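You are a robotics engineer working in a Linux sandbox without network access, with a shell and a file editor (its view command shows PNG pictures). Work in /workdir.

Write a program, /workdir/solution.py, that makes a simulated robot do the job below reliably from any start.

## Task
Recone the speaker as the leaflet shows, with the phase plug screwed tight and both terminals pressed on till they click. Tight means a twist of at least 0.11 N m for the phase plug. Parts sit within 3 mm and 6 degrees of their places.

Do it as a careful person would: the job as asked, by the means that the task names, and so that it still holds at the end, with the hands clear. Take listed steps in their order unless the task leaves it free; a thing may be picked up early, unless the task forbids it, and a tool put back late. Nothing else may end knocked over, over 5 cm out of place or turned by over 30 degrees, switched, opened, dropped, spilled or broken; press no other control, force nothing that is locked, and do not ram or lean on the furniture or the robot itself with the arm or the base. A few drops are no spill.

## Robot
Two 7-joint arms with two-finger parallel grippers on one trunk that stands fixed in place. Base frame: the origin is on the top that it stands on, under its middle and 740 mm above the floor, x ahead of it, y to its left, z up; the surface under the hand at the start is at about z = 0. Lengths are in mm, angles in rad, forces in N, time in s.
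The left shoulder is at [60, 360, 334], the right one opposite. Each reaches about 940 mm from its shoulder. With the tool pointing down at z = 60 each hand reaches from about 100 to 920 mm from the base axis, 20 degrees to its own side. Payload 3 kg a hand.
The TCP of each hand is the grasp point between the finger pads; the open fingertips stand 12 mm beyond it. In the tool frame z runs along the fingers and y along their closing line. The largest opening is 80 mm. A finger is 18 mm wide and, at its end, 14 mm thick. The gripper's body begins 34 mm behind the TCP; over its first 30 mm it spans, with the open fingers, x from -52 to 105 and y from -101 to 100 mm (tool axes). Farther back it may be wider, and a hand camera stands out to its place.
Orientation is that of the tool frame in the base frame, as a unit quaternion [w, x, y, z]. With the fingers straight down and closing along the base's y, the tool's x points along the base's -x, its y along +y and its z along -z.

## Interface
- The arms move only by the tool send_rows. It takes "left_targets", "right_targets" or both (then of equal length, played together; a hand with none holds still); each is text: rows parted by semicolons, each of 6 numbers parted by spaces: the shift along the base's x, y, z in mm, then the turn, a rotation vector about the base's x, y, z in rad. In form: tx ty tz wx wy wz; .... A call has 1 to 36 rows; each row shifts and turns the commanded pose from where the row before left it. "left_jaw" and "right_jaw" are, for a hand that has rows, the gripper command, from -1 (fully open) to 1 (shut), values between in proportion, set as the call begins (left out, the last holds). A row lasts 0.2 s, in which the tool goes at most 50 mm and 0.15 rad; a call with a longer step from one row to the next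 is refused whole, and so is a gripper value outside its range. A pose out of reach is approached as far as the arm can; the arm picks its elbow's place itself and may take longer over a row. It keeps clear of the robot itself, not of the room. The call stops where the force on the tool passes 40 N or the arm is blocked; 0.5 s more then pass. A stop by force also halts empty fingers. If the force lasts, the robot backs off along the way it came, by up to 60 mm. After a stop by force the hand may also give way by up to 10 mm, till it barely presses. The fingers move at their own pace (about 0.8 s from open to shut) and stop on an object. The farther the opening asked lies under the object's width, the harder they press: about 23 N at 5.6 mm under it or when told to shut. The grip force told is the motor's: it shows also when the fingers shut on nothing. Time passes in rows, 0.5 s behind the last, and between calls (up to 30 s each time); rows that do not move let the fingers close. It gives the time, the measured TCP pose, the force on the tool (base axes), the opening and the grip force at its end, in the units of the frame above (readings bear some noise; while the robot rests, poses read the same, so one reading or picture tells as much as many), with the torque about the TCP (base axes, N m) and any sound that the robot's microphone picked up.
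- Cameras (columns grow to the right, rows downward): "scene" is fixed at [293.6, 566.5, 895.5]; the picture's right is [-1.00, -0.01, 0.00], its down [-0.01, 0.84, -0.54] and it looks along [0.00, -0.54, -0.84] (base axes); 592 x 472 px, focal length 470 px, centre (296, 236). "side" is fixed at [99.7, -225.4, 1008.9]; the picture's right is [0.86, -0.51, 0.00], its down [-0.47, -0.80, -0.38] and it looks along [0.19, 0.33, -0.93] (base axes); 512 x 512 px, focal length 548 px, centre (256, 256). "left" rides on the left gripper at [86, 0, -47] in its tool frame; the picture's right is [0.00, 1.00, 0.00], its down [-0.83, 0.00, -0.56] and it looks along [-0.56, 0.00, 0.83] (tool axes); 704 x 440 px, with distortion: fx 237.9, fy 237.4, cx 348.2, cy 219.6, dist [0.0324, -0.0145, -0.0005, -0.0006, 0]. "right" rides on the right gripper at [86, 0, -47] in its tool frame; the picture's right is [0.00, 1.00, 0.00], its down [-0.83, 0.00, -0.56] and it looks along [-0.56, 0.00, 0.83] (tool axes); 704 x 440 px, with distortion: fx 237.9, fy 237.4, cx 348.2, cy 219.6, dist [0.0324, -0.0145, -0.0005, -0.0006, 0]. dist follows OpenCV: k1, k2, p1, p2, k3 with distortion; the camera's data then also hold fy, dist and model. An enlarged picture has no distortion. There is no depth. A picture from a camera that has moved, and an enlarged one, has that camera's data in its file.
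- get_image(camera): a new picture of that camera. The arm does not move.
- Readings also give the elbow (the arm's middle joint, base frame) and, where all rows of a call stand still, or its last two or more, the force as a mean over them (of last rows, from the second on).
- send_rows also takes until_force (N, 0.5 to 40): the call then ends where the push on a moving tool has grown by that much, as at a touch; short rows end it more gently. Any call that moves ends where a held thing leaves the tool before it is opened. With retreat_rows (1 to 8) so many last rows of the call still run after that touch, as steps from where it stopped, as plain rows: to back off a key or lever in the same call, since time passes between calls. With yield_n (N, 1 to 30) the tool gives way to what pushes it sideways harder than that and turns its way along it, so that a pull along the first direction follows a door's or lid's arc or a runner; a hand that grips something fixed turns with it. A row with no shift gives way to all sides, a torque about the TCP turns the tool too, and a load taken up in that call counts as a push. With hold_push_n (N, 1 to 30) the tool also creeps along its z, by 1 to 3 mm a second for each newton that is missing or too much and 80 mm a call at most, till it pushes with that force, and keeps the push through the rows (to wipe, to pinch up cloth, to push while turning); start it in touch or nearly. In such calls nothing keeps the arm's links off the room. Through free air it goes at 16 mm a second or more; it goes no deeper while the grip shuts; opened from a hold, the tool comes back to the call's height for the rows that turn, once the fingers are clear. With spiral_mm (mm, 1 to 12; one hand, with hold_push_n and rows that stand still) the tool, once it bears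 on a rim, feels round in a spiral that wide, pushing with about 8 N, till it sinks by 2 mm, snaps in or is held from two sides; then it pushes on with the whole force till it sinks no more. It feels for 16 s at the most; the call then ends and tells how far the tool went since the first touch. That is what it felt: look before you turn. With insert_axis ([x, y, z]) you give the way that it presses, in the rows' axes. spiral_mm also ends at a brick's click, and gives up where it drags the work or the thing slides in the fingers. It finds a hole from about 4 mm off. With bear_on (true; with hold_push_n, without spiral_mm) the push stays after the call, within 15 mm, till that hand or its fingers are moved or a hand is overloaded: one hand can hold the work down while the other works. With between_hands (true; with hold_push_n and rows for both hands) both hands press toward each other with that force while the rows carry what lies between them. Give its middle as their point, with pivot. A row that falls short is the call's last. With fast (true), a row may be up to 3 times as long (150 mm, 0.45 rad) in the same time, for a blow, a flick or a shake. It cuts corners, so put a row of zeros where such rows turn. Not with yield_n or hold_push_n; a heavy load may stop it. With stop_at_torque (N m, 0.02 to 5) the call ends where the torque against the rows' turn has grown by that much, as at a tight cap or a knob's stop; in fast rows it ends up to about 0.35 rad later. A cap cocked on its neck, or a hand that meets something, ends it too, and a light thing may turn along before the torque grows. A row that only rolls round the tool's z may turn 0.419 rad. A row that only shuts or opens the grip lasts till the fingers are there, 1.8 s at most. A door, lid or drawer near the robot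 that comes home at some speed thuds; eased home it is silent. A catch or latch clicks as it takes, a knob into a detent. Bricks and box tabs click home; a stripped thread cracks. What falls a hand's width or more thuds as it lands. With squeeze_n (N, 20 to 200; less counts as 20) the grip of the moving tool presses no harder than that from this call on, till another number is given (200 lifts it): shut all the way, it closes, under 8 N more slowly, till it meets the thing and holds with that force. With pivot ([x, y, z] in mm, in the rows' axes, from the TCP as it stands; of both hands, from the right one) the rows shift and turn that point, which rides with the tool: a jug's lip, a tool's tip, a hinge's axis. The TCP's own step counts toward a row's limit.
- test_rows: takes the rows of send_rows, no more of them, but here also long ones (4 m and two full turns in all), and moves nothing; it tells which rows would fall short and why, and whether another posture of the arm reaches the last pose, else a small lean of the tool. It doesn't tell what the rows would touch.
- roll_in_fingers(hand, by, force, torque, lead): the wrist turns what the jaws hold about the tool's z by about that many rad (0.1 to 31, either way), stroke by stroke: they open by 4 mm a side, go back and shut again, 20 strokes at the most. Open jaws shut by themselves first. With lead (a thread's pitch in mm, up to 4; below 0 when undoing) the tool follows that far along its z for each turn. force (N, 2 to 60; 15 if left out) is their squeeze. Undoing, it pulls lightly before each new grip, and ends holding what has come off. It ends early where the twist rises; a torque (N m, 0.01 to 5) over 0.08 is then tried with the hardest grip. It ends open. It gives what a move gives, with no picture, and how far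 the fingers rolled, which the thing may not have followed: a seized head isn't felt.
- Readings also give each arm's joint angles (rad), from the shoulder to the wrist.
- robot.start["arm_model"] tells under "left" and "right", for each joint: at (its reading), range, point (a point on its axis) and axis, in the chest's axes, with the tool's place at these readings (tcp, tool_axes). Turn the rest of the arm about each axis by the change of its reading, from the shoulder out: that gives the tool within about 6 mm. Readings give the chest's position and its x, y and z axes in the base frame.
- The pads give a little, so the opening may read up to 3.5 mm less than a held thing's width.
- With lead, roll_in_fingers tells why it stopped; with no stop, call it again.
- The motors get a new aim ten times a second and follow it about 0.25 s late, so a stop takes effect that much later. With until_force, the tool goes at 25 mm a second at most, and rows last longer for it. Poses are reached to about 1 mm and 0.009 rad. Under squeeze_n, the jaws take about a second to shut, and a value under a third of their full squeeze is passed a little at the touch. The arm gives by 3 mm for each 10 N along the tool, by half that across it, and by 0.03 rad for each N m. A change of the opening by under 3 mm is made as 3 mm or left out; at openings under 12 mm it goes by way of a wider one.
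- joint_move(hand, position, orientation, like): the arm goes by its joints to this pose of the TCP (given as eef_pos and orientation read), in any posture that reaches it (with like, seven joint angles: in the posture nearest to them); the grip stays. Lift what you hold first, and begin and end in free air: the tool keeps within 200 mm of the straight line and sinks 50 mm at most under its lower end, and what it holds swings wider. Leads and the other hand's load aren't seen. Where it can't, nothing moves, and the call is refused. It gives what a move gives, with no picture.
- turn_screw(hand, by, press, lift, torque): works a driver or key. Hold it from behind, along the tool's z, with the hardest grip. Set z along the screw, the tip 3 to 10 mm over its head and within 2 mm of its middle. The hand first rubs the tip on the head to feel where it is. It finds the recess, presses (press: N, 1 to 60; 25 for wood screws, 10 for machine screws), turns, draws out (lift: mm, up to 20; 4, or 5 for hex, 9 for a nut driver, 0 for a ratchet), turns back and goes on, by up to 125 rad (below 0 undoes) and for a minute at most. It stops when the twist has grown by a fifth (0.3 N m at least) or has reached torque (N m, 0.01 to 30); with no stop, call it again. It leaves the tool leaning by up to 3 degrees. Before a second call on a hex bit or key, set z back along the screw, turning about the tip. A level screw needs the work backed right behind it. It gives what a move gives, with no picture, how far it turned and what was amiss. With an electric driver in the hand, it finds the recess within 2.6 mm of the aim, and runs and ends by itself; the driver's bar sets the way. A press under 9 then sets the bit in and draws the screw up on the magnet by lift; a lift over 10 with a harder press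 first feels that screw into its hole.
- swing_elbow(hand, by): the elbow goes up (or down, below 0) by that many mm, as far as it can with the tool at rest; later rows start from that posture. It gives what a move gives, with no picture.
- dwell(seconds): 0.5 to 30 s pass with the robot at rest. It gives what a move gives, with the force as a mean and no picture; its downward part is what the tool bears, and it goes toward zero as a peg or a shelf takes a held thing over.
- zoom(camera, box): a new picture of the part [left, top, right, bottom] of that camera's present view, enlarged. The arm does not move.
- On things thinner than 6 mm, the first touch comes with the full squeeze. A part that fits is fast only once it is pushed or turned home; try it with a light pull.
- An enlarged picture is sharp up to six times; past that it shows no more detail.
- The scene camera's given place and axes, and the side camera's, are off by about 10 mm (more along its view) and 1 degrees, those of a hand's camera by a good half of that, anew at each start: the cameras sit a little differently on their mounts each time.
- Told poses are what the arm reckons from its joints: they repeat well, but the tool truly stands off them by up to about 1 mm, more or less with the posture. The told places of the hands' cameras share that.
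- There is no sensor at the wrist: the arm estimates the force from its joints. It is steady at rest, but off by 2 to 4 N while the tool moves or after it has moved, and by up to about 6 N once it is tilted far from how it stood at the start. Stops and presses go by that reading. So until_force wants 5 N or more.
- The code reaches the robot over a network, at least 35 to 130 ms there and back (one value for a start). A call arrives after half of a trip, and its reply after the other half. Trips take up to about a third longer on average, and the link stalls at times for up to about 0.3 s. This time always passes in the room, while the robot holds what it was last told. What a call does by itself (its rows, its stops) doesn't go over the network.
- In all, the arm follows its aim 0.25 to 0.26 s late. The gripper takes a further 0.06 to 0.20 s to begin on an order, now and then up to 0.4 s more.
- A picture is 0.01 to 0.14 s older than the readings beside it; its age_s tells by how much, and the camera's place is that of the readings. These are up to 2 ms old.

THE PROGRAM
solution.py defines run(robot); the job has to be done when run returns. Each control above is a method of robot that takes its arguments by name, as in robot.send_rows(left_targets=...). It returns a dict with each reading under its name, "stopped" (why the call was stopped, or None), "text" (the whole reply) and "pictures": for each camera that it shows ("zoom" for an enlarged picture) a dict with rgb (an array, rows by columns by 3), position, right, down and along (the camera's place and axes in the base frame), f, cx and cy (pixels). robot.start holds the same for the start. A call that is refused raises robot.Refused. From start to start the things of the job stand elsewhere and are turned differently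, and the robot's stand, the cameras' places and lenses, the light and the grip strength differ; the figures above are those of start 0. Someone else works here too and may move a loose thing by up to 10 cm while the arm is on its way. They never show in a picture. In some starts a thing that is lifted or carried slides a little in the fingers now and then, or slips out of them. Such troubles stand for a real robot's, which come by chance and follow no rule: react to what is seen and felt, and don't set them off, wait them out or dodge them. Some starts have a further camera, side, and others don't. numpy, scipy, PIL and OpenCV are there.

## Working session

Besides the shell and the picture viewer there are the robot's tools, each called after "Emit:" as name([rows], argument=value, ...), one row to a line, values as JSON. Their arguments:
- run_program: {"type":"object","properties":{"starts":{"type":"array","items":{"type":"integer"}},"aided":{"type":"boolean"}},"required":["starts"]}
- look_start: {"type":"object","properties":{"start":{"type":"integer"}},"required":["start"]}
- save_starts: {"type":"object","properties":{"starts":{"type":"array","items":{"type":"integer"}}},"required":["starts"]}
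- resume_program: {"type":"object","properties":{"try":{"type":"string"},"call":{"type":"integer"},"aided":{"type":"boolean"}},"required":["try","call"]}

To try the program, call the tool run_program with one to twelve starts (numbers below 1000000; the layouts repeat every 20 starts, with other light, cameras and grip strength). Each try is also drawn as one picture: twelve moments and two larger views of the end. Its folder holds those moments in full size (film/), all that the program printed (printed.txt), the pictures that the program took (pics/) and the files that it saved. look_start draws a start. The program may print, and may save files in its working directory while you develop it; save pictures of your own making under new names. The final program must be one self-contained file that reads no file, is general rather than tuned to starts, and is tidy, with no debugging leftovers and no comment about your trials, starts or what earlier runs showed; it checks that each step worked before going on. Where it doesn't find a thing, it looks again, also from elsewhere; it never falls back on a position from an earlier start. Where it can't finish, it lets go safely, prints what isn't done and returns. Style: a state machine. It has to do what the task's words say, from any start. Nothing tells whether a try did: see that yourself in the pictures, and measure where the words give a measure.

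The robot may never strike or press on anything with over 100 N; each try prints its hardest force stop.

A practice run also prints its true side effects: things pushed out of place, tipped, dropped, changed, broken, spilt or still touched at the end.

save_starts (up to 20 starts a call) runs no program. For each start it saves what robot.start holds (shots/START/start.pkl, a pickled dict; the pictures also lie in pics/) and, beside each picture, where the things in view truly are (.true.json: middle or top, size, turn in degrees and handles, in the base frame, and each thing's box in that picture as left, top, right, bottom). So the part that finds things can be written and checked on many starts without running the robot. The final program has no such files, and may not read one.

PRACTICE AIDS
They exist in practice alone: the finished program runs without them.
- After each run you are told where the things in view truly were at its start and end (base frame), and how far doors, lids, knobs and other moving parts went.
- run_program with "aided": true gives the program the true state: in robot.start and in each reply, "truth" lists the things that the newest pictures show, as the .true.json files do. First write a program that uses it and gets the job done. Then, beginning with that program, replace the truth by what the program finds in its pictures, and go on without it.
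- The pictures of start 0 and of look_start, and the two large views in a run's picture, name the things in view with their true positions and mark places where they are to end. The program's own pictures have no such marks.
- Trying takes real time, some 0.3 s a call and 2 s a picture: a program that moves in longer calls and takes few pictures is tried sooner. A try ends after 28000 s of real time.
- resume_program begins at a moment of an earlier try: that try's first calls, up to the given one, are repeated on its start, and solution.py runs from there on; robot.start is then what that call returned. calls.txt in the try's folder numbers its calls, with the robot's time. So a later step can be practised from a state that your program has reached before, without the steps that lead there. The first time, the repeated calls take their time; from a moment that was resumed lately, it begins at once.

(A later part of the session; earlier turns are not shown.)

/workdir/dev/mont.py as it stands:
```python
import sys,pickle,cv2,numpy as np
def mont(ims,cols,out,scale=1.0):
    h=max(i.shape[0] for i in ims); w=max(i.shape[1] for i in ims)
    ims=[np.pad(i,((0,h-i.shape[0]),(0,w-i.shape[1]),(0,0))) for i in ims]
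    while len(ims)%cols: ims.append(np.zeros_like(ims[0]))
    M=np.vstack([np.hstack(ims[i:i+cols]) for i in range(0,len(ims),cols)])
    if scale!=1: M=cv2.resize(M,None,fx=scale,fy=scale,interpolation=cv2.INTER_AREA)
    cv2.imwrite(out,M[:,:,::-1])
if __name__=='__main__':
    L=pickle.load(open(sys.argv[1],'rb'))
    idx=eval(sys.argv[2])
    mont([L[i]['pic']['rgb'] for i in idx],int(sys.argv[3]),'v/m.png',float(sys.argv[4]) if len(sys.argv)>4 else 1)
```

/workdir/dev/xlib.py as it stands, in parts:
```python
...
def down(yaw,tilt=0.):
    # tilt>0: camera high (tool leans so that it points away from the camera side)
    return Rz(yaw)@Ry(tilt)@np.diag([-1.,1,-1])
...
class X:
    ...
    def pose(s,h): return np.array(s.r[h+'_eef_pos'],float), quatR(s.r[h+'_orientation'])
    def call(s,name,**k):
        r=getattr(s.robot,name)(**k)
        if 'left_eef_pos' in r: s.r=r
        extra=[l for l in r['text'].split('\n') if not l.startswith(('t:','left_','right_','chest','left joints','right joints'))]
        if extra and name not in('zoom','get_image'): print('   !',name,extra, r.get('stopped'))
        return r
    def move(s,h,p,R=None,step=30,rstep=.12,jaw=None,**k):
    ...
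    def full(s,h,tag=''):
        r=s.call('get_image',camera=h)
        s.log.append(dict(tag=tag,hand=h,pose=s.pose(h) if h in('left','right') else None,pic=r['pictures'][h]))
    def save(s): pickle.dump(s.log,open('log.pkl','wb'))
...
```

View /workdir/v/m.png

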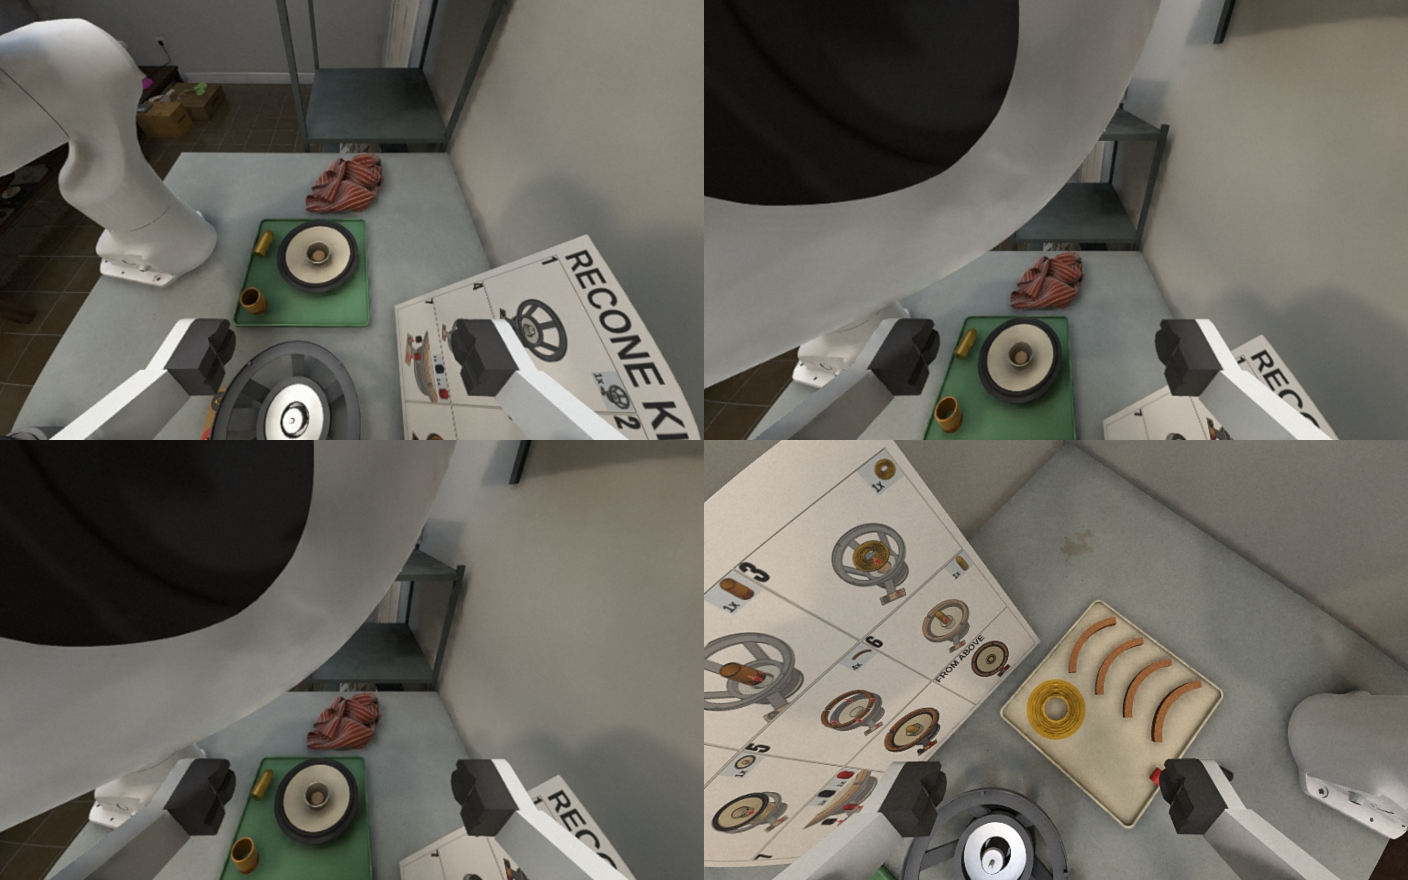

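```bash
cd /workdir && cat > dev/e3.py <<'E'
def run(robot):
    x=X(robot); D=math.radians
    x.move('right',[470,-280,300],down(0))
    x.move('left',[450,330,330],down(0))
    x.move('left',[430,130,380],down(D(-90),D(-55)))
    x.full('left','room')
    x.move('left',[430,130,450],down(D(-90),D(-85)))
    x.full('left','room')
    x.move('left',[380,130,300],down(D(-150),D(-35)))
    x.full('left','room')
    x.move('left',[400,330,300],down(0))
    x.move('right',[400,-100,330],down(D(140),D(-45)))
    x.full('right','room')
    x.move('right',[400,-100,200],down(D(0),D(0)))
    rng=np.random.default_rng(0)
    p0,R0=x.pose('right'); c=p0.copy()
    for i in range(40):
        t=p0+rng.uniform(-40,40,3)*(1 if i%4==0 else 0)+rng.uniform(-2,2,3) if i%4==0 else c+rng.uniform(-2,2,3)
        d=t-c; n=4 if i%4==0 else 1
        r=x.call('send_rows',right_targets=';'.join(['%.3f %.3f %.3f 0 0 0'%tuple(d/n)]*n)); c=t
        print(i,np.array(r['right_eef_pos'])-c,r['right_orientation'])
    x.save()
E
cat dev/xlib.py dev/e3.py > solution.py; cat > dev/last.sh <<'E'
#!/bin/bash
ls -d /workdir/runs/*/ | tail -1
E
chmod +x dev/last.sh
```

```text
(no output)
```

Emit:
run_program(starts=[1], aided=true)

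```text
start 1: the program ran to its end; ended at 62 s after 52 calls; force stops 0; side effects: none; picture: runs/006_start1/film.png
truly, at the start (base frame, mm): voice coil middle [260.0, 228.0, 30.0], turned -90.0 degrees; yellow spider middle [414.0, -124.0, 11.0], turned -90.0 degrees; paper cone middle [367.0, 328.0, 20.0], turned -90.0 degrees; cork gasket middle [442.0, -240.0, 11.0], turned -90.0 degrees; cork gasket middle [388.0, -240.0, 11.0], turned -90.0 degrees; cork gasket middle [334.0, -240.0, 11.0], turned -90.0 degrees; cork gasket middle [280.0, -240.0, 11.0], turned -90.0 degrees; phase plug middle [246.0, 360.0, 18.0], turned 75.0 degrees; red terminal middle [241.0, -145.0, 13.0], turned 179.0 degrees; black terminal middle [169.0, -210.0, 8.0], turned 104.0 degrees; recone leaflet middle [607.0, 15.0, 133.0], turned -92.0 degrees; cream parts tray middle [354.0, -186.0, 7.0], turned -90.0 degrees; green parts tray middle [345.0, 310.0, 9.0], turned -90.0 degrees; speaker basket middle [340.0, 65.0, 43.0], turned -90.0 degrees; red grille cloth middle [436.0, 557.0, 21.0], its own corners [[453.0, 646.0, 1.0], [517.0, 549.0, 1.0], [337.0, 503.0, 1.0], [368.0, 551.0, 37.0]], 23% lying open
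truly, at the end (base frame, mm): voice coil middle [260.0, 228.0, 30.0], turned -90.0 degrees; yellow spider middle [414.0, -124.0, 11.0], turned -90.0 degrees; paper cone middle [367.0, 328.0, 20.0], turned -90.0 degrees; cork gasket middle [442.0, -240.0, 11.0], turned -90.0 degrees; cork gasket middle [388.0, -240.0, 11.0], turned -90.0 degrees; cork gasket middle [334.0, -240.0, 11.0], turned -90.0 degrees; cork gasket middle [280.0, -240.0, 11.0], turned -90.0 degrees; phase plug middle [246.0, 360.0, 18.0], turned 75.0 degrees; red terminal middle [241.0, -145.0, 13.0], turned 179.0 degrees; black terminal middle [169.0, -210.0, 8.0], turned 104.0 degrees; speaker basket middle [340.0, 65.0, 43.0], turned -90.0 degrees; cream parts tray middle [354.0, -186.0, 7.0], turned -90.0 degrees; recone leaflet middle [607.0, 15.0, 133.0], turned -92.0 degrees; green parts tray middle [345.0, 310.0, 9.0], turned -90.0 degrees; red grille cloth middle [436.0, 557.0, 21.0], its own corners [[453.0, 646.0, 1.0], [517.0, 549.0, 1.0], [337.0, 503.0, 1.0], [368.0, 551.0, 37.0]], 23% lying open
 [2.0, -0.4, 1.6] op 79.9 0.1 t 8.4
move left [380. 130. 300.] err [-0.7 -1.1  0. ] [-2.88 -2.16 -3.02] F [0.3, 0.1, 2.2] op 79.9 0.1 t 11.4
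move left [400. 330. 300.] err [-0.4 -0.8 -0.4] [-2.  0.  2.] F [-0.6, -1.4, 0.5] op 79.9 0.1 t 16.6
move right [ 400. -100.  330.] err [ 0.6  1.2 -0.3] [ 4.83 -1.66  6.75] F [1.5, 1.4, -2.0] op 79.9 0.0 t 21.4
move right [ 400. -100.  200.] err [ 0.2 -1.  -0.3] [-6.  2. -2.] F [0.9, 0.3, -0.2] op 79.9 0.0 t 26.2
0 [ 0.18 -0.54 -0.73] [-0.001, -0.001, 1.0, -0.003]
1 [ 0.95 -0.35 -0.7 ] [0.0, -0.001, 1.0, -0.003]
2 [ 0.21 -0.72 -1.01] [-0.001, -0.001, 1.0, -0.003]
3 [ 0.18 -0.15 -0.33] [0.0, -0.001, 1.0, -0.003]
4 [ 0.15  0.15 -0.53] [0.0, -0.001, 1.0, -0.003]
5 [ 0.65  0.17 -1.22] [-0.001, -0.001, 1.0, -0.003]
6 [ 0.59 -0.16 -0.41] [0.0, -0.001, 1.0, -0.003]
7 [ 0.57 -0.6  -1.01] [-0.001, -0.001, 1.0, -0.003]
8 [ 0.74 -0.62 -0.45] [-0.001, -0.001, 1.0, -0.003]
9 [ 0.39  0.13 -0.18] [0.0, -0.001, 1.0, -0.003]
10 [ 0.86 -0.16 -0.67] [-0.001, -0.001, 1.0, -0.003]
11 [ 0.49  0.49 -0.04] [0.0, -0.001, 1.0, -0.003]
12 [ 0.94 -0.3  -0.3 ] [-0.001, -0.001, 1.0, -0.003]
13 [ 0.78 -0.11 -0.64] [-0.001, -0.001, 1.0, -0.003]
14 [ 1.54  0.29 -0.24] [0.0, -0.001, 1.0, -0.003]
15 [ 0.55  0.17 -0.65] [0.0, -0.001, 1.0, -0.003]
16 [ 1.11 -0.48 -0.55] [0.0, -0.001, 1.0, -0.003]
17 [ 1.12 -0.54 -0.71] [0.0, -0.001, 1.0, -0.003]
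18 [ 0.49 -0.16 -0.22] [0.0, -0.001, 1.0, -0.003]
19 [ 0.83 -0.18 -0.52] [0.0, -0.001, 1.0, -0.003]
20 [ 0.29 -0.06  0.46] [0.0, -0.001, 1.0, -0.003]
21 [ 0.7   0.03 -0.28] [0.0, -0.001, 1.0, -0.003]
22 [ 0.74  0.09 -1.33] [-0.001, -0.001, 1.0, -0.003]
23 [ 0.71  0.03 -0.24] [0.0, -0.001, 1.0, -0.003]
24 [ 0.65 -0.46 -1.21] [-0.002, -0.001, 1.0, -0.004]
25 [ 0.76 -0.35 -0.27] [0.0, -0.001, 1.0, -0.003]
26 [ 0.37  0.03 -0.29] [-0.001, -0.001, 1.0, -0.003]
27 [ 0.86 -0.06 -0.06] [-0.001, -0.001, 1.0, -0.003]
28 [ 0.12 -0.15 -1.04] [0.0, -0.001, 1.0, -0.002]
29 [ 0.61 -0.43 -0.7 ] [-0.001, -0.001, 1.0, -0.003]
30 [ 0.78 -0.08 -0.22] [0.0, -0.001, 1.0, -0.003]
31 [ 0.71  0.46 -0.29] [-0.001, -0.001, 1.0, -0.003]
32 [ 0.71  0.54 -0.05] [0.0, -0.001, 1.0, -0.003]
33 [ 0.35  0.04 -0.05] [-0.001, -0.001, 1.0, -0.003]
34 [ 1.1  -0.21 -0.27] [0.0, -0.001, 1.0, -0.003]
35 [ 0.76 -0.35 -0.52] [-0.001, -0.001, 1.0, -0.003]
36 [ 0.73  0.67 -0.53] [-0.001, -0.001, 1.0, -0.004]
37 [ 0.46  0.28 -0.11] [-0.001, -0.001, 1.0, -0.003]
38 [ 0.63 -0.26 -0.39] [0.0, -0.001, 1.0, -0.003]
39 [ 0.94  0.08 -0.  ] [0.0, -0.001, 1.0, -0.003]
```

```bash
cd /workdir && d=$(dev/last.sh); cut -c1-200 $d/printed.txt | head -14; python3 dev/mont.py $d/log.pkl "[0,1,2,3]" 2
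```

```text
move right [ 470. -280.  300.] err [-0.5 -0.1 -0.5] [2. 2. 0.] F [-0.1, 2.7, 0.5] op 79.9 0.0 t 1.2
move left [450. 330. 330.] err [-0.4  0.6  0.4] [ 0. -2.  2.] F [0.1, -0.2, 0.0] op 79.9 0.0 t 3.3
move left [430. 130. 380.] err [ 0.7 -1.   0.1] [ 1.65 -5.77 -4.97] F [1.2, 0.5, 0.6] op 79.9 0.1 t 6.8
move left [430. 130. 450.] err [ 0.   0.6 -0.1] [ 0.76  8.08 -1.65] F [2.0, -0.4, 1.6] op 79.9 0.1 t 8.4
move left [380. 130. 300.] err [-0.7 -1.1  0. ] [-2.88 -2.16 -3.02] F [0.3, 0.1, 2.2] op 79.9 0.1 t 11.4
move left [400. 330. 300.] err [-0.4 -0.8 -0.4] [-2.  0.  2.] F [-0.6, -1.4, 0.5] op 79.9 0.1 t 16.6
move right [ 400. -100.  330.] err [ 0.6  1.2 -0.3] [ 4.83 -1.66  6.75] F [1.5, 1.4, -2.0] op 79.9 0.0 t 21.4
move right [ 400. -100.  200.] err [ 0.2 -1.  -0.3] [-6.  2. -2.] F [0.9, 0.3, -0.2] op 79.9 0.0 t 26.2
0 [ 0.18 -0.54 -0.73] [-0.001, -0.001, 1.0, -0.003]
1 [ 0.95 -0.35 -0.7 ] [0.0, -0.001, 1.0, -0.003]
2 [ 0.21 -0.72 -1.01] [-0.001, -0.001, 1.0, -0.003]
3 [ 0.18 -0.15 -0.33] [0.0, -0.001, 1.0, -0.003]
4 [ 0.15  0.15 -0.53] [0.0, -0.001, 1.0, -0.003]
5 [ 0.65  0.17 -1.22] [-0.001, -0.001, 1.0, -0.003]
```

View /workdir/v/m.png

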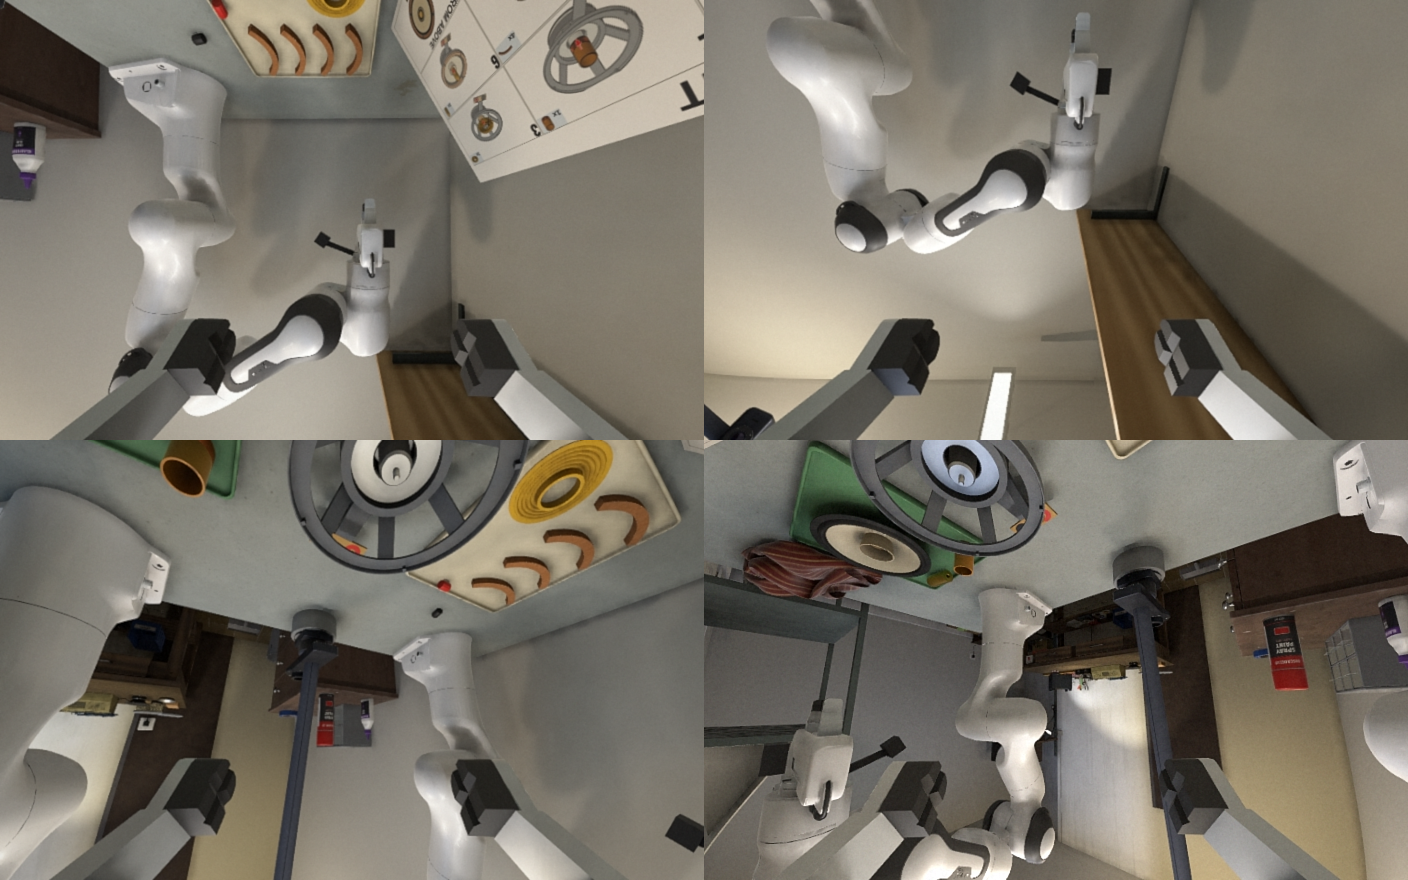

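```bash
cd /workdir && cat > dev/kin.py <<'E'
import numpy as np, pickle, math
from scipy.spatial.transform import Rotation as Rot
np.set_printoptions(precision=2, suppress=True, linewidth=200)
def down(yaw,tilt=0.): return Rot.from_euler('ZY',[yaw,tilt]).as_matrix()@np.diag([-1.,1,-1])
class K:
    def __init__(s,st,h):
        m=st['arm_model'][h]; c=np.array(st['chest position'])
        s.q0=np.array(m['at']); s.lim=np.array(m['range']); s.P=np.array(m['point'])+c; s.A=np.array(m['axis']); s.A/=np.linalg.norm(s.A,axis=1)[:,None]
        s.t=np.array(m['tcp'])+c; s.R=np.array(m['tool_axes']).T
    def fk(s,q):
        R=np.eye(3); t=np.zeros(3); Ps=[];As=[]
        Rs=Rot.from_rotvec(s.A*(q-s.q0)[:,None]).as_matrix()
        for i in range(7):
            Ps.append(R@s.P[i]+t); As.append(R@s.A[i])
            t=t+R@(s.P[i]-Rs[i]@s.P[i]); R=R@Rs[i]
        return R@s.t+t,R@s.R,np.array(Ps),np.array(As)
    def ik(s,p,R,q,it=80):
        q=q.copy()
        for i in range(it):
            t,Rr,P,A=s.fk(q); e=np.r_[(p-t)/300,Rot.from_matrix(R@Rr.T).as_rotvec()]
            if abs(e).max()<1e-3: return q
            J=np.vstack([np.cross(A,t-P).T/300,A.T])
            e=e/max(1,abs(e).max()/.3)
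            free=np.ones(7)
            for _ in range(3):
                Jf=J*free; d=Jf.T@np.linalg.solve(Jf@Jf.T+1e-3*np.eye(6),e)
                bad=((q+d<s.lim[:,0]+.03)|(q+d>s.lim[:,1]-.03))&(free>0)
                if not bad.any(): break
                free[bad]=0
            q=np.clip(q+d,s.lim[:,0]+.03,s.lim[:,1]-.03)
        return None
if __name__=='__main__':
    st=pickle.load(open('shots/1/start.pkl','rb'))
    k=K(st,'right'); D=math.radians
    print(k.fk(np.array([0.019, -0.468, 0.037, 2.196, 0.019, 1.414, 0.051]))[:2])
    for z in (15,60,150,250):
      for r in (180,200,220,240,260,280,320,700,760,790):
        p=np.array([60+r*.7071,-360+r*.7071,z]); q=k.ik(p,down(D(45)),np.array([D(45),0.2,0,2.5,0,.5,0]))
        print(z,r,q,None if q is None else k.fk(q)[2][3])
E
python3 dev/kin.py
```

```text
(array([ 470.47, -332.68,  467.4 ]), array([[-1.,  0., -0.],
       [ 0.,  1.,  0.],
       [ 0.,  0., -1.]]))
15 180 None None
15 200 None None
15 220 [ 0.45  0.33  0.01  2.81 -2.22  0.01  1.9 ] [ 222.41 -281.1   606.29]
15 240 [ 1.39  0.46 -0.83  2.99 -1.12 -0.37  0.93] [ 153.88 -184.66  593.22]
15 260 [ 1.2   0.39 -0.66  2.93 -1.17 -0.25  0.95] [ 172.84 -210.86  601.91]
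15 280 [ 0.83  0.29 -0.09  3.   -0.17 -0.15  0.13] [ 179.51 -241.1   613.86]
15 320 [ 0.79  0.31  0.    2.9   0.   -0.06  0.  ] [ 183.15 -236.88  610.44]
15 700 [ 0.79  0.91 -0.    1.52 -0.    0.7   0.  ] [ 272.72 -147.29  461.62]
15 760 [ 0.79  1.12 -0.    1.13 -0.    0.9   0.  ] [ 286.69 -133.32  397.39]
15 790 [ 0.79  1.3  -0.    0.78  0.    1.06  0.  ] [ 291.06 -128.95  338.08]
60 180 [ 1.26  0.14 -0.8   2.95 -2.34 -0.14  2.02] [ 147.12 -281.81  639.01]
60 200 [-1.76 -0.19  2.24  2.91 -2.23 -0.19  1.94] [ 144.71 -264.61  634.77]
60 220 [-1.43 -0.34  1.91  2.93 -1.84 -0.33  1.57] [ 119.2 -220.   623.2]
60 240 None None
60 260 [-0.78  0.19  1.2   3.01 -1.23  0.19  0.85] [ 177.91 -368.58  638.53]
60 280 [-0.65  0.2   1.11  2.96 -1.12  0.2   0.79] [ 183.58 -360.54  636.4 ]
60 320 [0.79 0.09 0.   2.95 0.   0.1  0.  ] [ 138.94 -281.08  641.03]
60 700 [ 0.79  0.82 -0.    1.56 -0.    0.76  0.  ] [ 263.53 -156.49  488.71]
60 760 [ 0.79  1.03 -0.    1.17 -0.    0.94  0.  ] [ 281.53 -138.48  426.94]
60 790 [ 0.79  1.19 -0.    0.87 -0.    1.08  0.  ] [ 289.24 -130.77  375.15]
150 180 [-1.34  0.34  2.33  2.9   2.64 -0.53 -2.46] [ 130.18 -396.91  650.89]
150 200 None None
150 220 None None
150 240 None None
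150 260 None None
150 280 [-0.19 -1.06  1.32  2.99  1.24  1.1  -0.8 ] [-185.71 -232.44  507.29]
150 320 [ 0.79 -0.31  0.    2.97  0.    0.48  0.  ] [  47.52 -372.51  660.16]
150 700 [ 0.79  0.66 -0.    1.58 -0.    0.9   0.  ] [ 243.84 -176.18  531.95]
150 760 [ 0.79  0.88 -0.    1.2  -0.    1.06  0.  ] [ 269.56 -150.45  471.67]
150 790 [ 0.79  1.04 -0.    0.91 -0.    1.19  0.  ] [ 282.44 -137.57  422.5 ]
250 180 None None
250 200 None None
250 220 None None
250 240 [-0.24 -1.67  1.02  2.98  1.04  1.75 -0.88] [-233.34 -217.01  347.1 ]
250 260 [ 0.09 -1.14  0.78  2.99  0.74  1.25 -0.58] [-207.23 -325.68  518.55]
250 280 [ 0.78 -0.8   0.    2.99  0.    0.95 -0.  ] [ -58.89 -478.65  614.06]
250 320 [ 0.79 -0.62  0.    2.88  0.    0.88  0.  ] [ -22.25 -442.29  639.17]
250 700 [ 0.79  0.54 -0.    1.51 -0.    1.09  0.  ] [ 225.23 -194.8   562.41]
250 760 [ 0.79  0.78 -0.    1.11 -0.    1.25  0.  ] [ 259.11 -160.91  499.82]
250 790 [ 0.79  0.99 -0.    0.75 -0.    1.41  0.  ] [ 278.93 -141.08  438.52]
```

```bash
cd /workdir && cat > dev/e4.py <<'E'
def run(robot):
    x=X(robot); x.move_=x.move; D=math.radians
    import io,contextlib
    with contextlib.redirect_stdout(io.StringIO()):
        x.move('right',[400,-330,300],down(0))
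        x.move('left',[340,200,270],down(0,D(30)))
        r=x.call('zoom',camera='left',box=[0,0,704,440]); x.log.append(dict(hand='left',pose=x.pose('left'),pic=r['pictures']['zoom'],truth=robot.start['truth']+r['truth']))
        x.move('left',[400,400,300],down(0))
        x.move('right',[330,-110,270],down(0,D(30)))
        r=x.call('zoom',camera='right',box=[0,0,704,440]); x.log.append(dict(hand='right',pose=x.pose('right'),pic=r['pictures']['zoom'],truth=r['truth']))
        r=x.call('zoom',camera='right',box=[150,0,550,400]); x.log.append(dict(hand='right',pose=x.pose('right'),pic=r['pictures']['zoom'],truth=r['truth']))
    print([(l['pic']['rgb'].shape,l['pic']['f']) for l in x.log])
    x.save()
E
cat dev/xlib.py dev/e4.py > solution.py
```

```text
(no output)
```

Emit:
run_program(starts=[100,103,105,109,111,113,114,115,116,119], aided=true)

```text
start 100: the program ran to its end; ended at 9 s after 7 calls; force stops 0; side effects: none; picture: runs/007_start100/film.png
truly, at the start (base frame, mm): voice coil middle [250.0, 218.0, 30.0], turned -88.0 degrees; yellow spider middle [423.0, -151.0, 11.0], turned -100.0 degrees; paper cone middle [354.0, 321.0, 20.0], turned -88.0 degrees; cork gasket middle [430.0, -271.0, 11.0], turned -100.0 degrees; cork gasket middle [377.0, -261.0, 11.0], turned -100.0 degrees; cork gasket middle [323.0, -252.0, 11.0], turned -100.0 degrees; cork gasket middle [270.0, -242.0, 11.0], turned -100.0 degrees; phase plug middle [228.0, 295.0, 18.0], turned -82.0 degrees; red terminal middle [102.0, -102.0, 8.0], turned -92.0 degrees; black terminal middle [277.0, -111.0, 13.0], turned 54.0 degrees; recone leaflet middle [610.0, 75.0, 133.0], turned -90.0 degrees; speaker basket middle [340.0, 65.0, 43.0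], turned -90.0 degrees; green parts tray middle [333.0, 302.0, 9.0], turned -88.0 degrees; cream parts tray middle [353.0, -202.0, 7.0], turned -100.0 degrees
truly, at the end (base frame, mm): voice coil middle [250.0, 218.0, 30.0], turned -88.0 degrees; yellow spider middle [423.0, -151.0, 11.0], turned -100.0 degrees; paper cone middle [354.0, 321.0, 20.0], turned -88.0 degrees; cork gasket middle [430.0, -271.0, 11.0], turned -100.0 degrees; cork gasket middle [377.0, -261.0, 11.0], turned -100.0 degrees; cork gasket middle [323.0, -252.0, 11.0], turned -100.0 degrees; cork gasket middle [270.0, -242.0, 11.0], turned -100.0 degrees; phase plug middle [228.0, 295.0, 18.0], turned -82.0 degrees; red terminal middle [102.0, -102.0, 8.0], turned -92.0 degrees; black terminal middle [277.0, -111.0, 13.0], turned 54.0 degrees; cream parts tray middle [353.0, -202.0, 7.0], turned -100.0 degrees; speaker basket middle [340.0, 65.0, 43.0], turned -90.0 degrees; green parts tray middle [333.0, 302.0, 9.0], turned -88.0 degrees; red grille cloth middle [436.0, 557.0, 21.0], its own corners [[453.0, 646.0, 1.0], [517.0, 549.0, 1.0], [337.0, 503.0, 1.0], [368.0, 551.0, 37.0]], 23% lying open; recone leaflet middle [610.0, 75.0, 133.0], turned -90.0 degrees
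[((442, 704, 3), 220.3), ((442, 704, 3), 220.3), ((442, 704, 3), 265.9)]

start 103: the program ran to its end; ended at 10 s after 7 calls; force stops 0; side effects: none; picture: runs/007_start103/film.png
truly, at the start (base frame, mm): voice coil middle [259.0, 222.0, 30.0], turned -90.0 degrees; yellow spider middle [405.0, -128.0, 11.0], turned -90.0 degrees; paper cone middle [380.0, 262.0, 20.0], turned 4.0 degrees; cork gasket middle [433.0, -244.0, 11.0], turned -90.0 degrees; cork gasket middle [379.0, -244.0, 11.0], turned -90.0 degrees; cork gasket middle [325.0, -244.0, 11.0], turned -90.0 degrees; cork gasket middle [271.0, -244.0, 11.0], turned -90.0 degrees; phase plug middle [252.0, 347.0, 18.0], turned 66.0 degrees; red terminal middle [184.0, -174.0, 8.0], turned -106.0 degrees; black terminal middle [261.0, -155.0, 13.0], turned -113.0 degrees; recone leaflet middle [611.0, 77.0, 133.0], turned -89.0 degrees; cream parts tray middle [345.0, -190.0, 7.0], turned -90.0 degrees
truly, at the end (base frame, mm): voice coil middle [259.0, 222.0, 30.0], turned -90.0 degrees; yellow spider middle [405.0, -128.0, 11.0], turned -90.0 degrees; paper cone middle [380.0, 262.0, 20.0], turned 4.0 degrees; cork gasket middle [433.0, -244.0, 11.0], turned -90.0 degrees; cork gasket middle [379.0, -244.0, 11.0], turned -90.0 degrees; cork gasket middle [325.0, -244.0, 11.0], turned -90.0 degrees; cork gasket middle [271.0, -244.0, 11.0], turned -90.0 degrees; phase plug middle [252.0, 347.0, 18.0], turned 66.0 degrees; red terminal middle [184.0, -174.0, 8.0], turned -106.0 degrees; black terminal middle [261.0, -155.0, 13.0], turned -113.0 degrees; cream parts tray middle [345.0, -190.0, 7.0], turned -90.0 degrees; speaker basket middle [340.0, 65.0, 43.0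], turned -90.0 degrees; green parts tray middle [344.0, 304.0, 9.0], turned -90.0 degrees; red grille cloth middle [436.0, 557.0, 21.0], its own corners [[453.0, 646.0, 1.0], [517.0, 550.0, 1.0], [337.0, 503.0, 1.0], [367.0, 551.0, 37.0]], 23% lying open; recone leaflet middle [611.0, 77.0, 133.0], turned -89.0 degrees
[((442, 704, 3), 220.3), ((442, 704, 3), 220.3), ((442, 704, 3), 265.9)]

start 105: the program ran to its end; ended at 9 s after 7 calls; force stops 0; side effects: none; picture: runs/007_start105/film.png
truly, at the start (base frame, mm): voice coil middle [260.0, 228.0, 30.0], turned -90.0 degrees; yellow spider middle [421.0, -133.0, 11.0], turned -91.0 degrees; paper cone middle [367.0, 328.0, 20.0], turned -90.0 degrees; cork gasket middle [447.0, -249.0, 11.0], turned -91.0 degrees; cork gasket middle [393.0, -248.0, 11.0], turned -91.0 degrees; cork gasket middle [339.0, -247.0, 11.0], turned -91.0 degrees; cork gasket middle [285.0, -246.0, 11.0], turned -91.0 degrees; phase plug middle [266.0, 335.0, 18.0], turned 29.0 degrees; red terminal middle [252.0, -163.0, 13.0], turned 75.0 degrees; black terminal middle [175.0, -133.0, 8.0], turned 67.0 degrees; recone leaflet middle [610.0, 75.0, 133.0], turned -90.0 degrees; cream parts tray middle [360.0, -194.0, 7.0], turned -91.0 degrees; speaker basket middle [340.0, 65.0, 43.0], turned -90.0 degrees; green parts tray middle [345.0, 310.0, 9.0], turned -90.0 degrees
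truly, at the end (base frame, mm): voice coil middle [260.0, 228.0, 30.0], turned -90.0 degrees; yellow spider middle [421.0, -133.0, 11.0], turned -91.0 degrees; paper cone middle [367.0, 328.0, 20.0], turned -90.0 degrees; cork gasket middle [447.0, -249.0, 11.0], turned -91.0 degrees; cork gasket middle [393.0, -248.0, 11.0], turned -91.0 degrees; cork gasket middle [339.0, -247.0, 11.0], turned -91.0 degrees; cork gasket middle [285.0, -246.0, 11.0], turned -91.0 degrees; phase plug middle [266.0, 335.0, 18.0], turned 29.0 degrees; red terminal middle [252.0, -163.0, 13.0], turned 75.0 degrees; black terminal middle [175.0, -133.0, 8.0], turned 67.0 degrees; cream parts tray middle [360.0, -194.0, 7.0], turned -91.0 degrees; speaker basket middle [340.0, 65.0, 43.0], turned -90.0 degrees; green parts tray middle [345.0, 310.0, 9.0], turned -90.0 degrees; red grille cloth middle [436.0, 557.0, 21.0], its own corners [[453.0, 646.0, 1.0], [517.0, 549.0, 1.0], [337.0, 503.0, 1.0], [368.0, 551.0, 37.0]], 23% lying open; recone leaflet middle [610.0, 75.0, 133.0], turned -90.0 degrees
[((442, 704, 3), 220.3), ((442, 704, 3), 220.3), ((442, 704, 3), 265.9)]

start 109: the program ran to its end; ended at 10 s after 7 calls; force stops 0; side effects: none; picture: runs/007_start109/film.png
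truly, at the start (base frame, mm): voice coil middle [269.0, 228.0, 30.0], turned -87.0 degrees; yellow spider middle [415.0, -130.0, 11.0], turned -90.0 degrees; paper cone middle [371.0, 333.0, 20.0], turned -87.0 degrees; cork gasket middle [442.0, -246.0, 11.0], turned -90.0 degrees; cork gasket middle [388.0, -245.0, 11.0], turned -90.0 degrees; cork gasket middle [334.0, -245.0, 11.0], turned -90.0 degrees; cork gasket middle [252.0, -256.0, 11.0], turned 105.0 degrees; phase plug middle [259.0, 297.0, 36.0], turned -87.0 degrees; red terminal middle [115.0, -112.0, 8.0], turned 99.0 degrees; black terminal middle [247.0, -97.0, 13.0], turned -144.0 degrees; recone leaflet middle [600.0, 32.0, 133.0], turned -90.0 degrees; cream parts tray middle [355.0, -191.0, 7.0], turned -90.0 degrees; speaker basket middle [340.0, 65.0, 43.0], turned -90.0 degrees; green parts tray middle [350.0, 314.0, 9.0], turned -87.0 degrees
truly, at the end (base frame, mm): voice coil middle [269.0, 228.0, 30.0], turned -87.0 degrees; yellow spider middle [415.0, -130.0, 11.0], turned -90.0 degrees; paper cone middle [371.0, 333.0, 20.0], turned -87.0 degrees; cork gasket middle [442.0, -246.0, 11.0], turned -90.0 degrees; cork gasket middle [388.0, -245.0, 11.0], turned -90.0 degrees; cork gasket middle [334.0, -245.0, 11.0], turned -90.0 degrees; cork gasket middle [252.0, -256.0, 11.0], turned 105.0 degrees; phase plug middle [259.0, 297.0, 36.0], turned -87.0 degrees; red terminal middle [115.0, -112.0, 8.0], turned 99.0 degrees; black terminal middle [247.0, -97.0, 13.0], turned -144.0 degrees; cream parts tray middle [355.0, -191.0, 7.0], turned -90.0 degrees; speaker basket middle [340.0, 65.0, 43.0], turned -90.0 degrees; green parts tray middle [350.0, 314.0, 9.0], turned -87.0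 degrees; red grille cloth middle [436.0, 557.0, 21.0], its own corners [[453.0, 646.0, 1.0], [517.0, 549.0, 1.0], [337.0, 503.0, 1.0], [368.0, 551.0, 37.0]], 23% lying open; recone leaflet middle [600.0, 32.0, 133.0], turned -90.0 degrees
[((442, 704, 3), 220.3), ((442, 704, 3), 220.3), ((442, 704, 3), 265.9)]

start 111: the program ran to its end; ended at 9 s after 7 calls; force stops 0; side effects: none; picture: runs/007_start111/film.png
truly, at the start (base frame, mm): voice coil middle [210.0, 228.0, 30.0], turned -90.0 degrees; yellow spider middle [372.0, -123.0, 11.0], turned -95.0 degrees; paper cone middle [317.0, 328.0, 20.0], turned -90.0 degrees; cork gasket middle [390.0, -241.0, 11.0], turned -95.0 degrees; cork gasket middle [336.0, -236.0, 11.0], turned -95.0 degrees; cork gasket middle [282.0, -231.0, 11.0], turned -95.0 degrees; cork gasket middle [228.0, -227.0, 11.0], turned -95.0 degrees; phase plug middle [203.0, 298.0, 36.0], turned -90.0 degrees; red terminal middle [122.0, -103.0, 8.0], turned -26.0 degrees; black terminal middle [149.0, -138.0, 8.0], turned 175.0 degrees; recone leaflet middle [560.0, 75.0, 133.0], turned -90.0 degrees; cream parts tray middle [307.0, -180.0, 7.0], turned -95.0 degrees; speaker basket middle [290.0, 65.0, 43.0], turned -90.0 degrees; green parts tray middle [295.0, 310.0, 9.0], turned -90.0 degrees
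truly, at the end (base frame, mm): voice coil middle [210.0, 228.0, 30.0], turned -90.0 degrees; yellow spider middle [372.0, -123.0, 11.0], turned -95.0 degrees; paper cone middle [317.0, 328.0, 20.0], turned -90.0 degrees; cork gasket middle [390.0, -241.0, 11.0], turned -95.0 degrees; cork gasket middle [336.0, -236.0, 11.0], turned -95.0 degrees; cork gasket middle [282.0, -231.0, 11.0], turned -95.0 degrees; cork gasket middle [228.0, -227.0, 11.0], turned -95.0 degrees; phase plug middle [203.0, 298.0, 36.0], turned -90.0 degrees; red terminal middle [122.0, -103.0, 8.0], turned -26.0 degrees; black terminal middle [149.0, -138.0, 8.0], turned 175.0 degrees; cream parts tray middle [307.0, -180.0, 7.0], turned -95.0 degrees; speaker basket middle [290.0, 65.0, 43.0], turned -90.0 degrees; red grille cloth middle [386.0, 557.0, 21.0], its own corners [[403.0, 646.0, 1.0], [467.0, 549.0, 1.0], [287.0, 503.0, 1.0], [318.0, 551.0, 37.0]], 23% lying open; green parts tray middle [295.0, 310.0, 9.0], turned -90.0 degrees; recone leaflet middle [560.0, 75.0, 133.0], turned -90.0 degrees
[((442, 704, 3), 220.3), ((442, 704, 3), 220.3), ((442, 704, 3), 265.9)]

start 113: the program ran to its end; ended at 9 s after 7 calls; force stops 0; side effects: none; picture: runs/007_start113/film.png
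truly, at the start (base frame, mm): voice coil middle [250.0, 117.0, 30.0], turned -90.0 degrees; yellow spider middle [294.0, -218.0, 11.0], turned 0.0 degrees; paper cone middle [357.0, 216.0, 20.0], turned -90.0 degrees; cork gasket middle [446.0, -249.0, 11.0], turned 85.0 degrees; cork gasket middle [379.0, -344.0, 11.0], turned -90.0 degrees; cork gasket middle [325.0, -344.0, 11.0], turned -90.0 degrees; cork gasket middle [271.0, -344.0, 11.0], turned -90.0 degrees; phase plug middle [259.0, 220.0, 18.0], turned 3.0 degrees; red terminal middle [211.0, -207.0, 8.0], turned -179.0 degrees; black terminal middle [174.0, -278.0, 8.0], turned -79.0 degrees; recone leaflet middle [609.0, 14.0, 133.0], turned -90.0 degrees; cream parts tray middle [345.0, -290.0, 7.0], turned -90.0 degrees; speaker basket middle [341.0, -35.0, 43.0], turned -90.0 degrees; green parts tray middle [335.0, 198.0, 9.0], turned -90.0 degrees
truly, at the end (base frame, mm): voice coil middle [250.0, 117.0, 30.0], turned -90.0 degrees; yellow spider middle [294.0, -218.0, 11.0], turned 0.0 degrees; paper cone middle [357.0, 216.0, 20.0], turned -90.0 degrees; cork gasket middle [446.0, -249.0, 11.0], turned 85.0 degrees; cork gasket middle [379.0, -344.0, 11.0], turned -90.0 degrees; cork gasket middle [325.0, -344.0, 11.0], turned -90.0 degrees; cork gasket middle [271.0, -344.0, 11.0], turned -90.0 degrees; phase plug middle [259.0, 220.0, 18.0], turned 3.0 degrees; red terminal middle [211.0, -207.0, 8.0], turned -179.0 degrees; black terminal middle [174.0, -278.0, 8.0], turned -79.0 degrees; speaker basket middle [341.0, -35.0, 43.0], turned -90.0 degrees; red grille cloth middle [436.0, 457.0, 21.0], its own corners [[453.0, 546.0, 1.0], [517.0, 450.0, 1.0], [337.0, 403.0, 1.0], [367.0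, 451.0, 37.0]], 23% lying open; cream parts tray middle [345.0, -290.0, 7.0], turned -90.0 degrees; recone leaflet middle [609.0, 14.0, 133.0], turned -90.0 degrees; green parts tray middle [335.0, 198.0, 9.0], turned -90.0 degrees
[((442, 704, 3), 220.3), ((442, 704, 3), 220.3), ((442, 704, 3), 265.9)]

start 114: the program ran to its end; ended at 10 s after 7 calls; force stops 0; side effects: none; picture: runs/007_start114/film.png
truly, at the start (base frame, mm): voice coil middle [262.0, 219.0, 30.0], turned -89.0 degrees; yellow spider middle [422.0, -132.0, 11.0], turned -98.0 degrees; paper cone middle [367.0, 322.0, 20.0], turned -89.0 degrees; cork gasket middle [434.0, -251.0, 11.0], turned -98.0 degrees; cork gasket middle [380.0, -243.0, 11.0], turned -98.0 degrees; cork gasket middle [327.0, -236.0, 11.0], turned -98.0 degrees; cork gasket middle [251.0, -224.0, 11.0], turned 110.0 degrees; phase plug middle [253.0, 261.0, 18.0], turned -50.0 degrees; red terminal middle [162.0, -113.0, 8.0], turned 80.0 degrees; black terminal middle [252.0, -124.0, 13.0], turned -96.0 degrees; recone leaflet middle [610.0, 75.0, 133.0], turned -90.0 degrees; green parts tray middle [345.0, 303.0, 9.0], turned -89.0 degrees; red grille cloth middle [436.0, 557.0, 21.0], its own corners [[453.0, 646.0, 1.0], [517.0, 549.0, 1.0], [337.0, 503.0, 1.0], [368.0, 551.0, 37.0]], 23% lying open; cream parts tray middle [354.0, -185.0, 7.0], turned -98.0 degrees
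truly, at the end (base frame, mm): voice coil middle [262.0, 219.0, 30.0], turned -89.0 degrees; yellow spider middle [422.0, -132.0, 11.0], turned -98.0 degrees; paper cone middle [367.0, 322.0, 20.0], turned -89.0 degrees; cork gasket middle [434.0, -251.0, 11.0], turned -98.0 degrees; cork gasket middle [380.0, -243.0, 11.0], turned -98.0 degrees; cork gasket middle [327.0, -236.0, 11.0], turned -98.0 degrees; cork gasket middle [251.0, -224.0, 11.0], turned 110.0 degrees; phase plug middle [253.0, 261.0, 18.0], turned -50.0 degrees; red terminal middle [162.0, -113.0, 8.0], turned 80.0 degrees; black terminal middle [252.0, -124.0, 13.0], turned -96.0 degrees; cream parts tray middle [354.0, -185.0, 7.0], turned -98.0 degrees; speaker basket middle [340.0, 65.0, 43.0], turned -90.0 degrees; green parts tray middle [345.0, 303.0, 9.0], turned -89.0 degrees; red grille cloth middle [436.0, 557.0, 21.0], its own corners [[453.0, 646.0, 1.0], [517.0, 549.0, 1.0], [337.0, 503.0, 1.0], [368.0, 551.0, 37.0]], 23% lying open; recone leaflet middle [610.0, 75.0, 133.0], turned -90.0 degrees
[((442, 704, 3), 220.3), ((442, 704, 3), 220.3), ((442, 704, 3), 265.9)]

start 115: the program ran to its end; ended at 9 s after 7 calls; force stops 0; side effects: none; picture: runs/007_start115/film.png
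truly, at the start (base frame, mm): voice coil middle [224.0, 171.0, 30.0], turned -84.0 degrees; yellow spider middle [369.0, -169.0, 11.0], turned -94.0 degrees; paper cone middle [321.0, 281.0, 20.0], turned -84.0 degrees; cork gasket middle [389.0, -286.0, 11.0], turned -94.0 degrees; cork gasket middle [335.0, -283.0, 11.0], turned -94.0 degrees; cork gasket middle [281.0, -279.0, 11.0], turned -94.0 degrees; cork gasket middle [227.0, -275.0, 11.0], turned -94.0 degrees; phase plug middle [204.0, 266.0, 18.0], turned 67.0 degrees; red terminal middle [140.0, -152.0, 8.0], turned 106.0 degrees; black terminal middle [41.0, -138.0, 8.0], turned 51.0 degrees; recone leaflet middle [561.0, 25.0, 133.0], turned -91.0 degrees; speaker basket middle [290.0, 15.0, 43.0], turned -90.0 degrees; green parts tray middle [301.0, 261.0, 9.0], turned -84.0 degrees
truly, at the end (base frame, mm): voice coil middle [224.0, 171.0, 30.0], turned -84.0 degrees; yellow spider middle [369.0, -169.0, 11.0], turned -94.0 degrees; paper cone middle [321.0, 281.0, 20.0], turned -84.0 degrees; cork gasket middle [389.0, -286.0, 11.0], turned -94.0 degrees; cork gasket middle [335.0, -283.0, 11.0], turned -94.0 degrees; cork gasket middle [281.0, -279.0, 11.0], turned -94.0 degrees; cork gasket middle [227.0, -275.0, 11.0], turned -94.0 degrees; phase plug middle [204.0, 266.0, 18.0], turned 67.0 degrees; red terminal middle [140.0, -152.0, 8.0], turned 106.0 degrees; black terminal middle [41.0, -138.0, 8.0], turned 51.0 degrees; speaker basket middle [290.0, 15.0, 43.0], turned -90.0 degrees; cream parts tray middle [305.0, -226.0, 7.0], turned -94.0 degrees; red grille cloth middle [386.0, 507.0, 21.0], its own corners [[403.0, 596.0, 1.0], [467.0, 499.0, 1.0], [287.0, 453.0, 1.0], [318.0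, 501.0, 37.0]], 23% lying open; recone leaflet middle [561.0, 25.0, 133.0], turned -91.0 degrees; green parts tray middle [301.0, 261.0, 9.0], turned -84.0 degrees
[((442, 704, 3), 220.3), ((442, 704, 3), 220.3), ((442, 704, 3), 265.9)]

start 116: the program ran to its end; ended at 10 s after 7 calls; force stops 0; side effects: none; picture: runs/007_start116/film.png
truly, at the start (base frame, mm): voice coil middle [208.0, 227.0, 30.0], turned -87.0 degrees; yellow spider middle [358.0, -121.0, 11.0], turned -94.0 degrees; paper cone middle [345.0, 277.0, 20.0], turned 1.0 degrees; cork gasket middle [379.0, -239.0, 11.0], turned -94.0 degrees; cork gasket middle [325.0, -235.0, 11.0], turned -94.0 degrees; cork gasket middle [271.0, -232.0, 11.0], turned -94.0 degrees; cork gasket middle [217.0, -228.0, 11.0], turned -94.0 degrees; phase plug middle [197.0, 296.0, 36.0], turned -87.0 degrees; red terminal middle [202.0, -95.0, 13.0], turned 168.0 degrees; black terminal middle [126.0, -115.0, 8.0], turned 72.0 degrees; recone leaflet middle [553.0, 58.0, 133.0], turned -93.0 degrees; speaker basket middle [290.0, 65.0, 43.0], turned -90.0 degrees; green parts tray middle [288.0, 314.0, 9.0], turned -87.0 degrees; cream parts tray middle [294.0, -179.0, 7.0], turned -94.0 degrees
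truly, at the end (base frame, mm): voice coil middle [208.0, 227.0, 30.0], turned -87.0 degrees; yellow spider middle [358.0, -121.0, 11.0], turned -94.0 degrees; paper cone middle [345.0, 277.0, 20.0], turned 1.0 degrees; cork gasket middle [379.0, -239.0, 11.0], turned -94.0 degrees; cork gasket middle [325.0, -235.0, 11.0], turned -94.0 degrees; cork gasket middle [271.0, -232.0, 11.0], turned -94.0 degrees; cork gasket middle [217.0, -228.0, 11.0], turned -94.0 degrees; phase plug middle [197.0, 296.0, 36.0], turned -87.0 degrees; red terminal middle [202.0, -95.0, 13.0], turned 168.0 degrees; black terminal middle [126.0, -115.0, 8.0], turned 72.0 degrees; cream parts tray middle [294.0, -179.0, 7.0], turned -94.0 degrees; speaker basket middle [290.0, 65.0, 43.0], turned -90.0 degrees; red grille cloth middle [386.0, 557.0, 21.0], its own corners [[403.0, 646.0, 1.0], [467.0, 549.0, 1.0], [287.0, 503.0, 1.0], [318.0, 551.0, 37.0]], 23% lying open; green parts tray middle [288.0, 314.0, 9.0], turned -87.0 degrees; recone leaflet middle [553.0, 58.0, 133.0], turned -93.0 degrees
[((442, 704, 3), 220.3), ((442, 704, 3), 220.3), ((442, 704, 3), 265.9)]

start 119: the program ran to its end; ended at 8 s after 7 calls; force stops 0; side effects: none; picture: runs/007_start119/film.png
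truly, at the start (base frame, mm): voice coil middle [258.0, 123.0, 30.0], turned -86.0 degrees; yellow spider middle [394.0, -211.0, 11.0], turned -91.0 degrees; paper cone middle [357.0, 231.0, 20.0], turned -86.0 degrees; cork gasket middle [421.0, -327.0, 11.0], turned -91.0 degrees; cork gasket middle [367.0, -326.0, 11.0], turned -91.0 degrees; cork gasket middle [313.0, -326.0, 11.0], turned -91.0 degrees; cork gasket middle [259.0, -325.0, 11.0], turned -91.0 degrees; phase plug middle [246.0, 193.0, 36.0], turned -86.0 degrees; red terminal middle [260.0, -207.0, 13.0], turned -36.0 degrees; black terminal middle [108.0, -190.0, 8.0], turned 133.0 degrees; recone leaflet middle [596.0, 54.0, 133.0], turned -90.0 degrees; speaker basket middle [341.0, -35.0, 43.0], turned -90.0 degrees; cream parts tray middle [333.0, -272.0, 7.0], turned -91.0 degrees; green parts tray middle [337.0, 211.0, 9.0], turned -86.0 degrees; red grille cloth middle [436.0, 457.0, 21.0], its own corners [[453.0, 546.0, 1.0], [517.0, 450.0, 1.0], [337.0, 403.0, 1.0], [367.0, 451.0, 37.0]], 23% lying open
truly, at the end (base frame, mm): voice coil middle [258.0, 123.0, 30.0], turned -86.0 degrees; yellow spider middle [394.0, -211.0, 11.0], turned -91.0 degrees; paper cone middle [357.0, 231.0, 20.0], turned -86.0 degrees; cork gasket middle [421.0, -327.0, 11.0], turned -91.0 degrees; cork gasket middle [367.0, -326.0, 11.0], turned -91.0 degrees; cork gasket middle [313.0, -326.0, 11.0], turned -91.0 degrees; cork gasket middle [259.0, -325.0, 11.0], turned -91.0 degrees; phase plug middle [246.0, 193.0, 36.0], turned -86.0 degrees; red terminal middle [260.0, -207.0, 13.0], turned -36.0 degrees; black terminal middle [108.0, -190.0, 8.0], turned 133.0 degrees; speaker basket middle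 [341.0, -35.0, 43.0], turned -90.0 degrees; red grille cloth middle [436.0, 457.0, 21.0], its own corners [[453.0, 546.0, 1.0], [517.0, 450.0, 1.0], [337.0, 403.0, 1.0], [367.0, 451.0, 37.0]], 23% lying open; cream parts tray middle [333.0, -272.0, 7.0], turned -91.0 degrees; green parts tray middle [337.0, 211.0, 9.0], turned -86.0 degrees; recone leaflet middle [596.0, 54.0, 133.0], turned -90.0 degrees
[((442, 704, 3), 220.3), ((442, 704, 3), 220.3), ((442, 704, 3), 265.9)]
```

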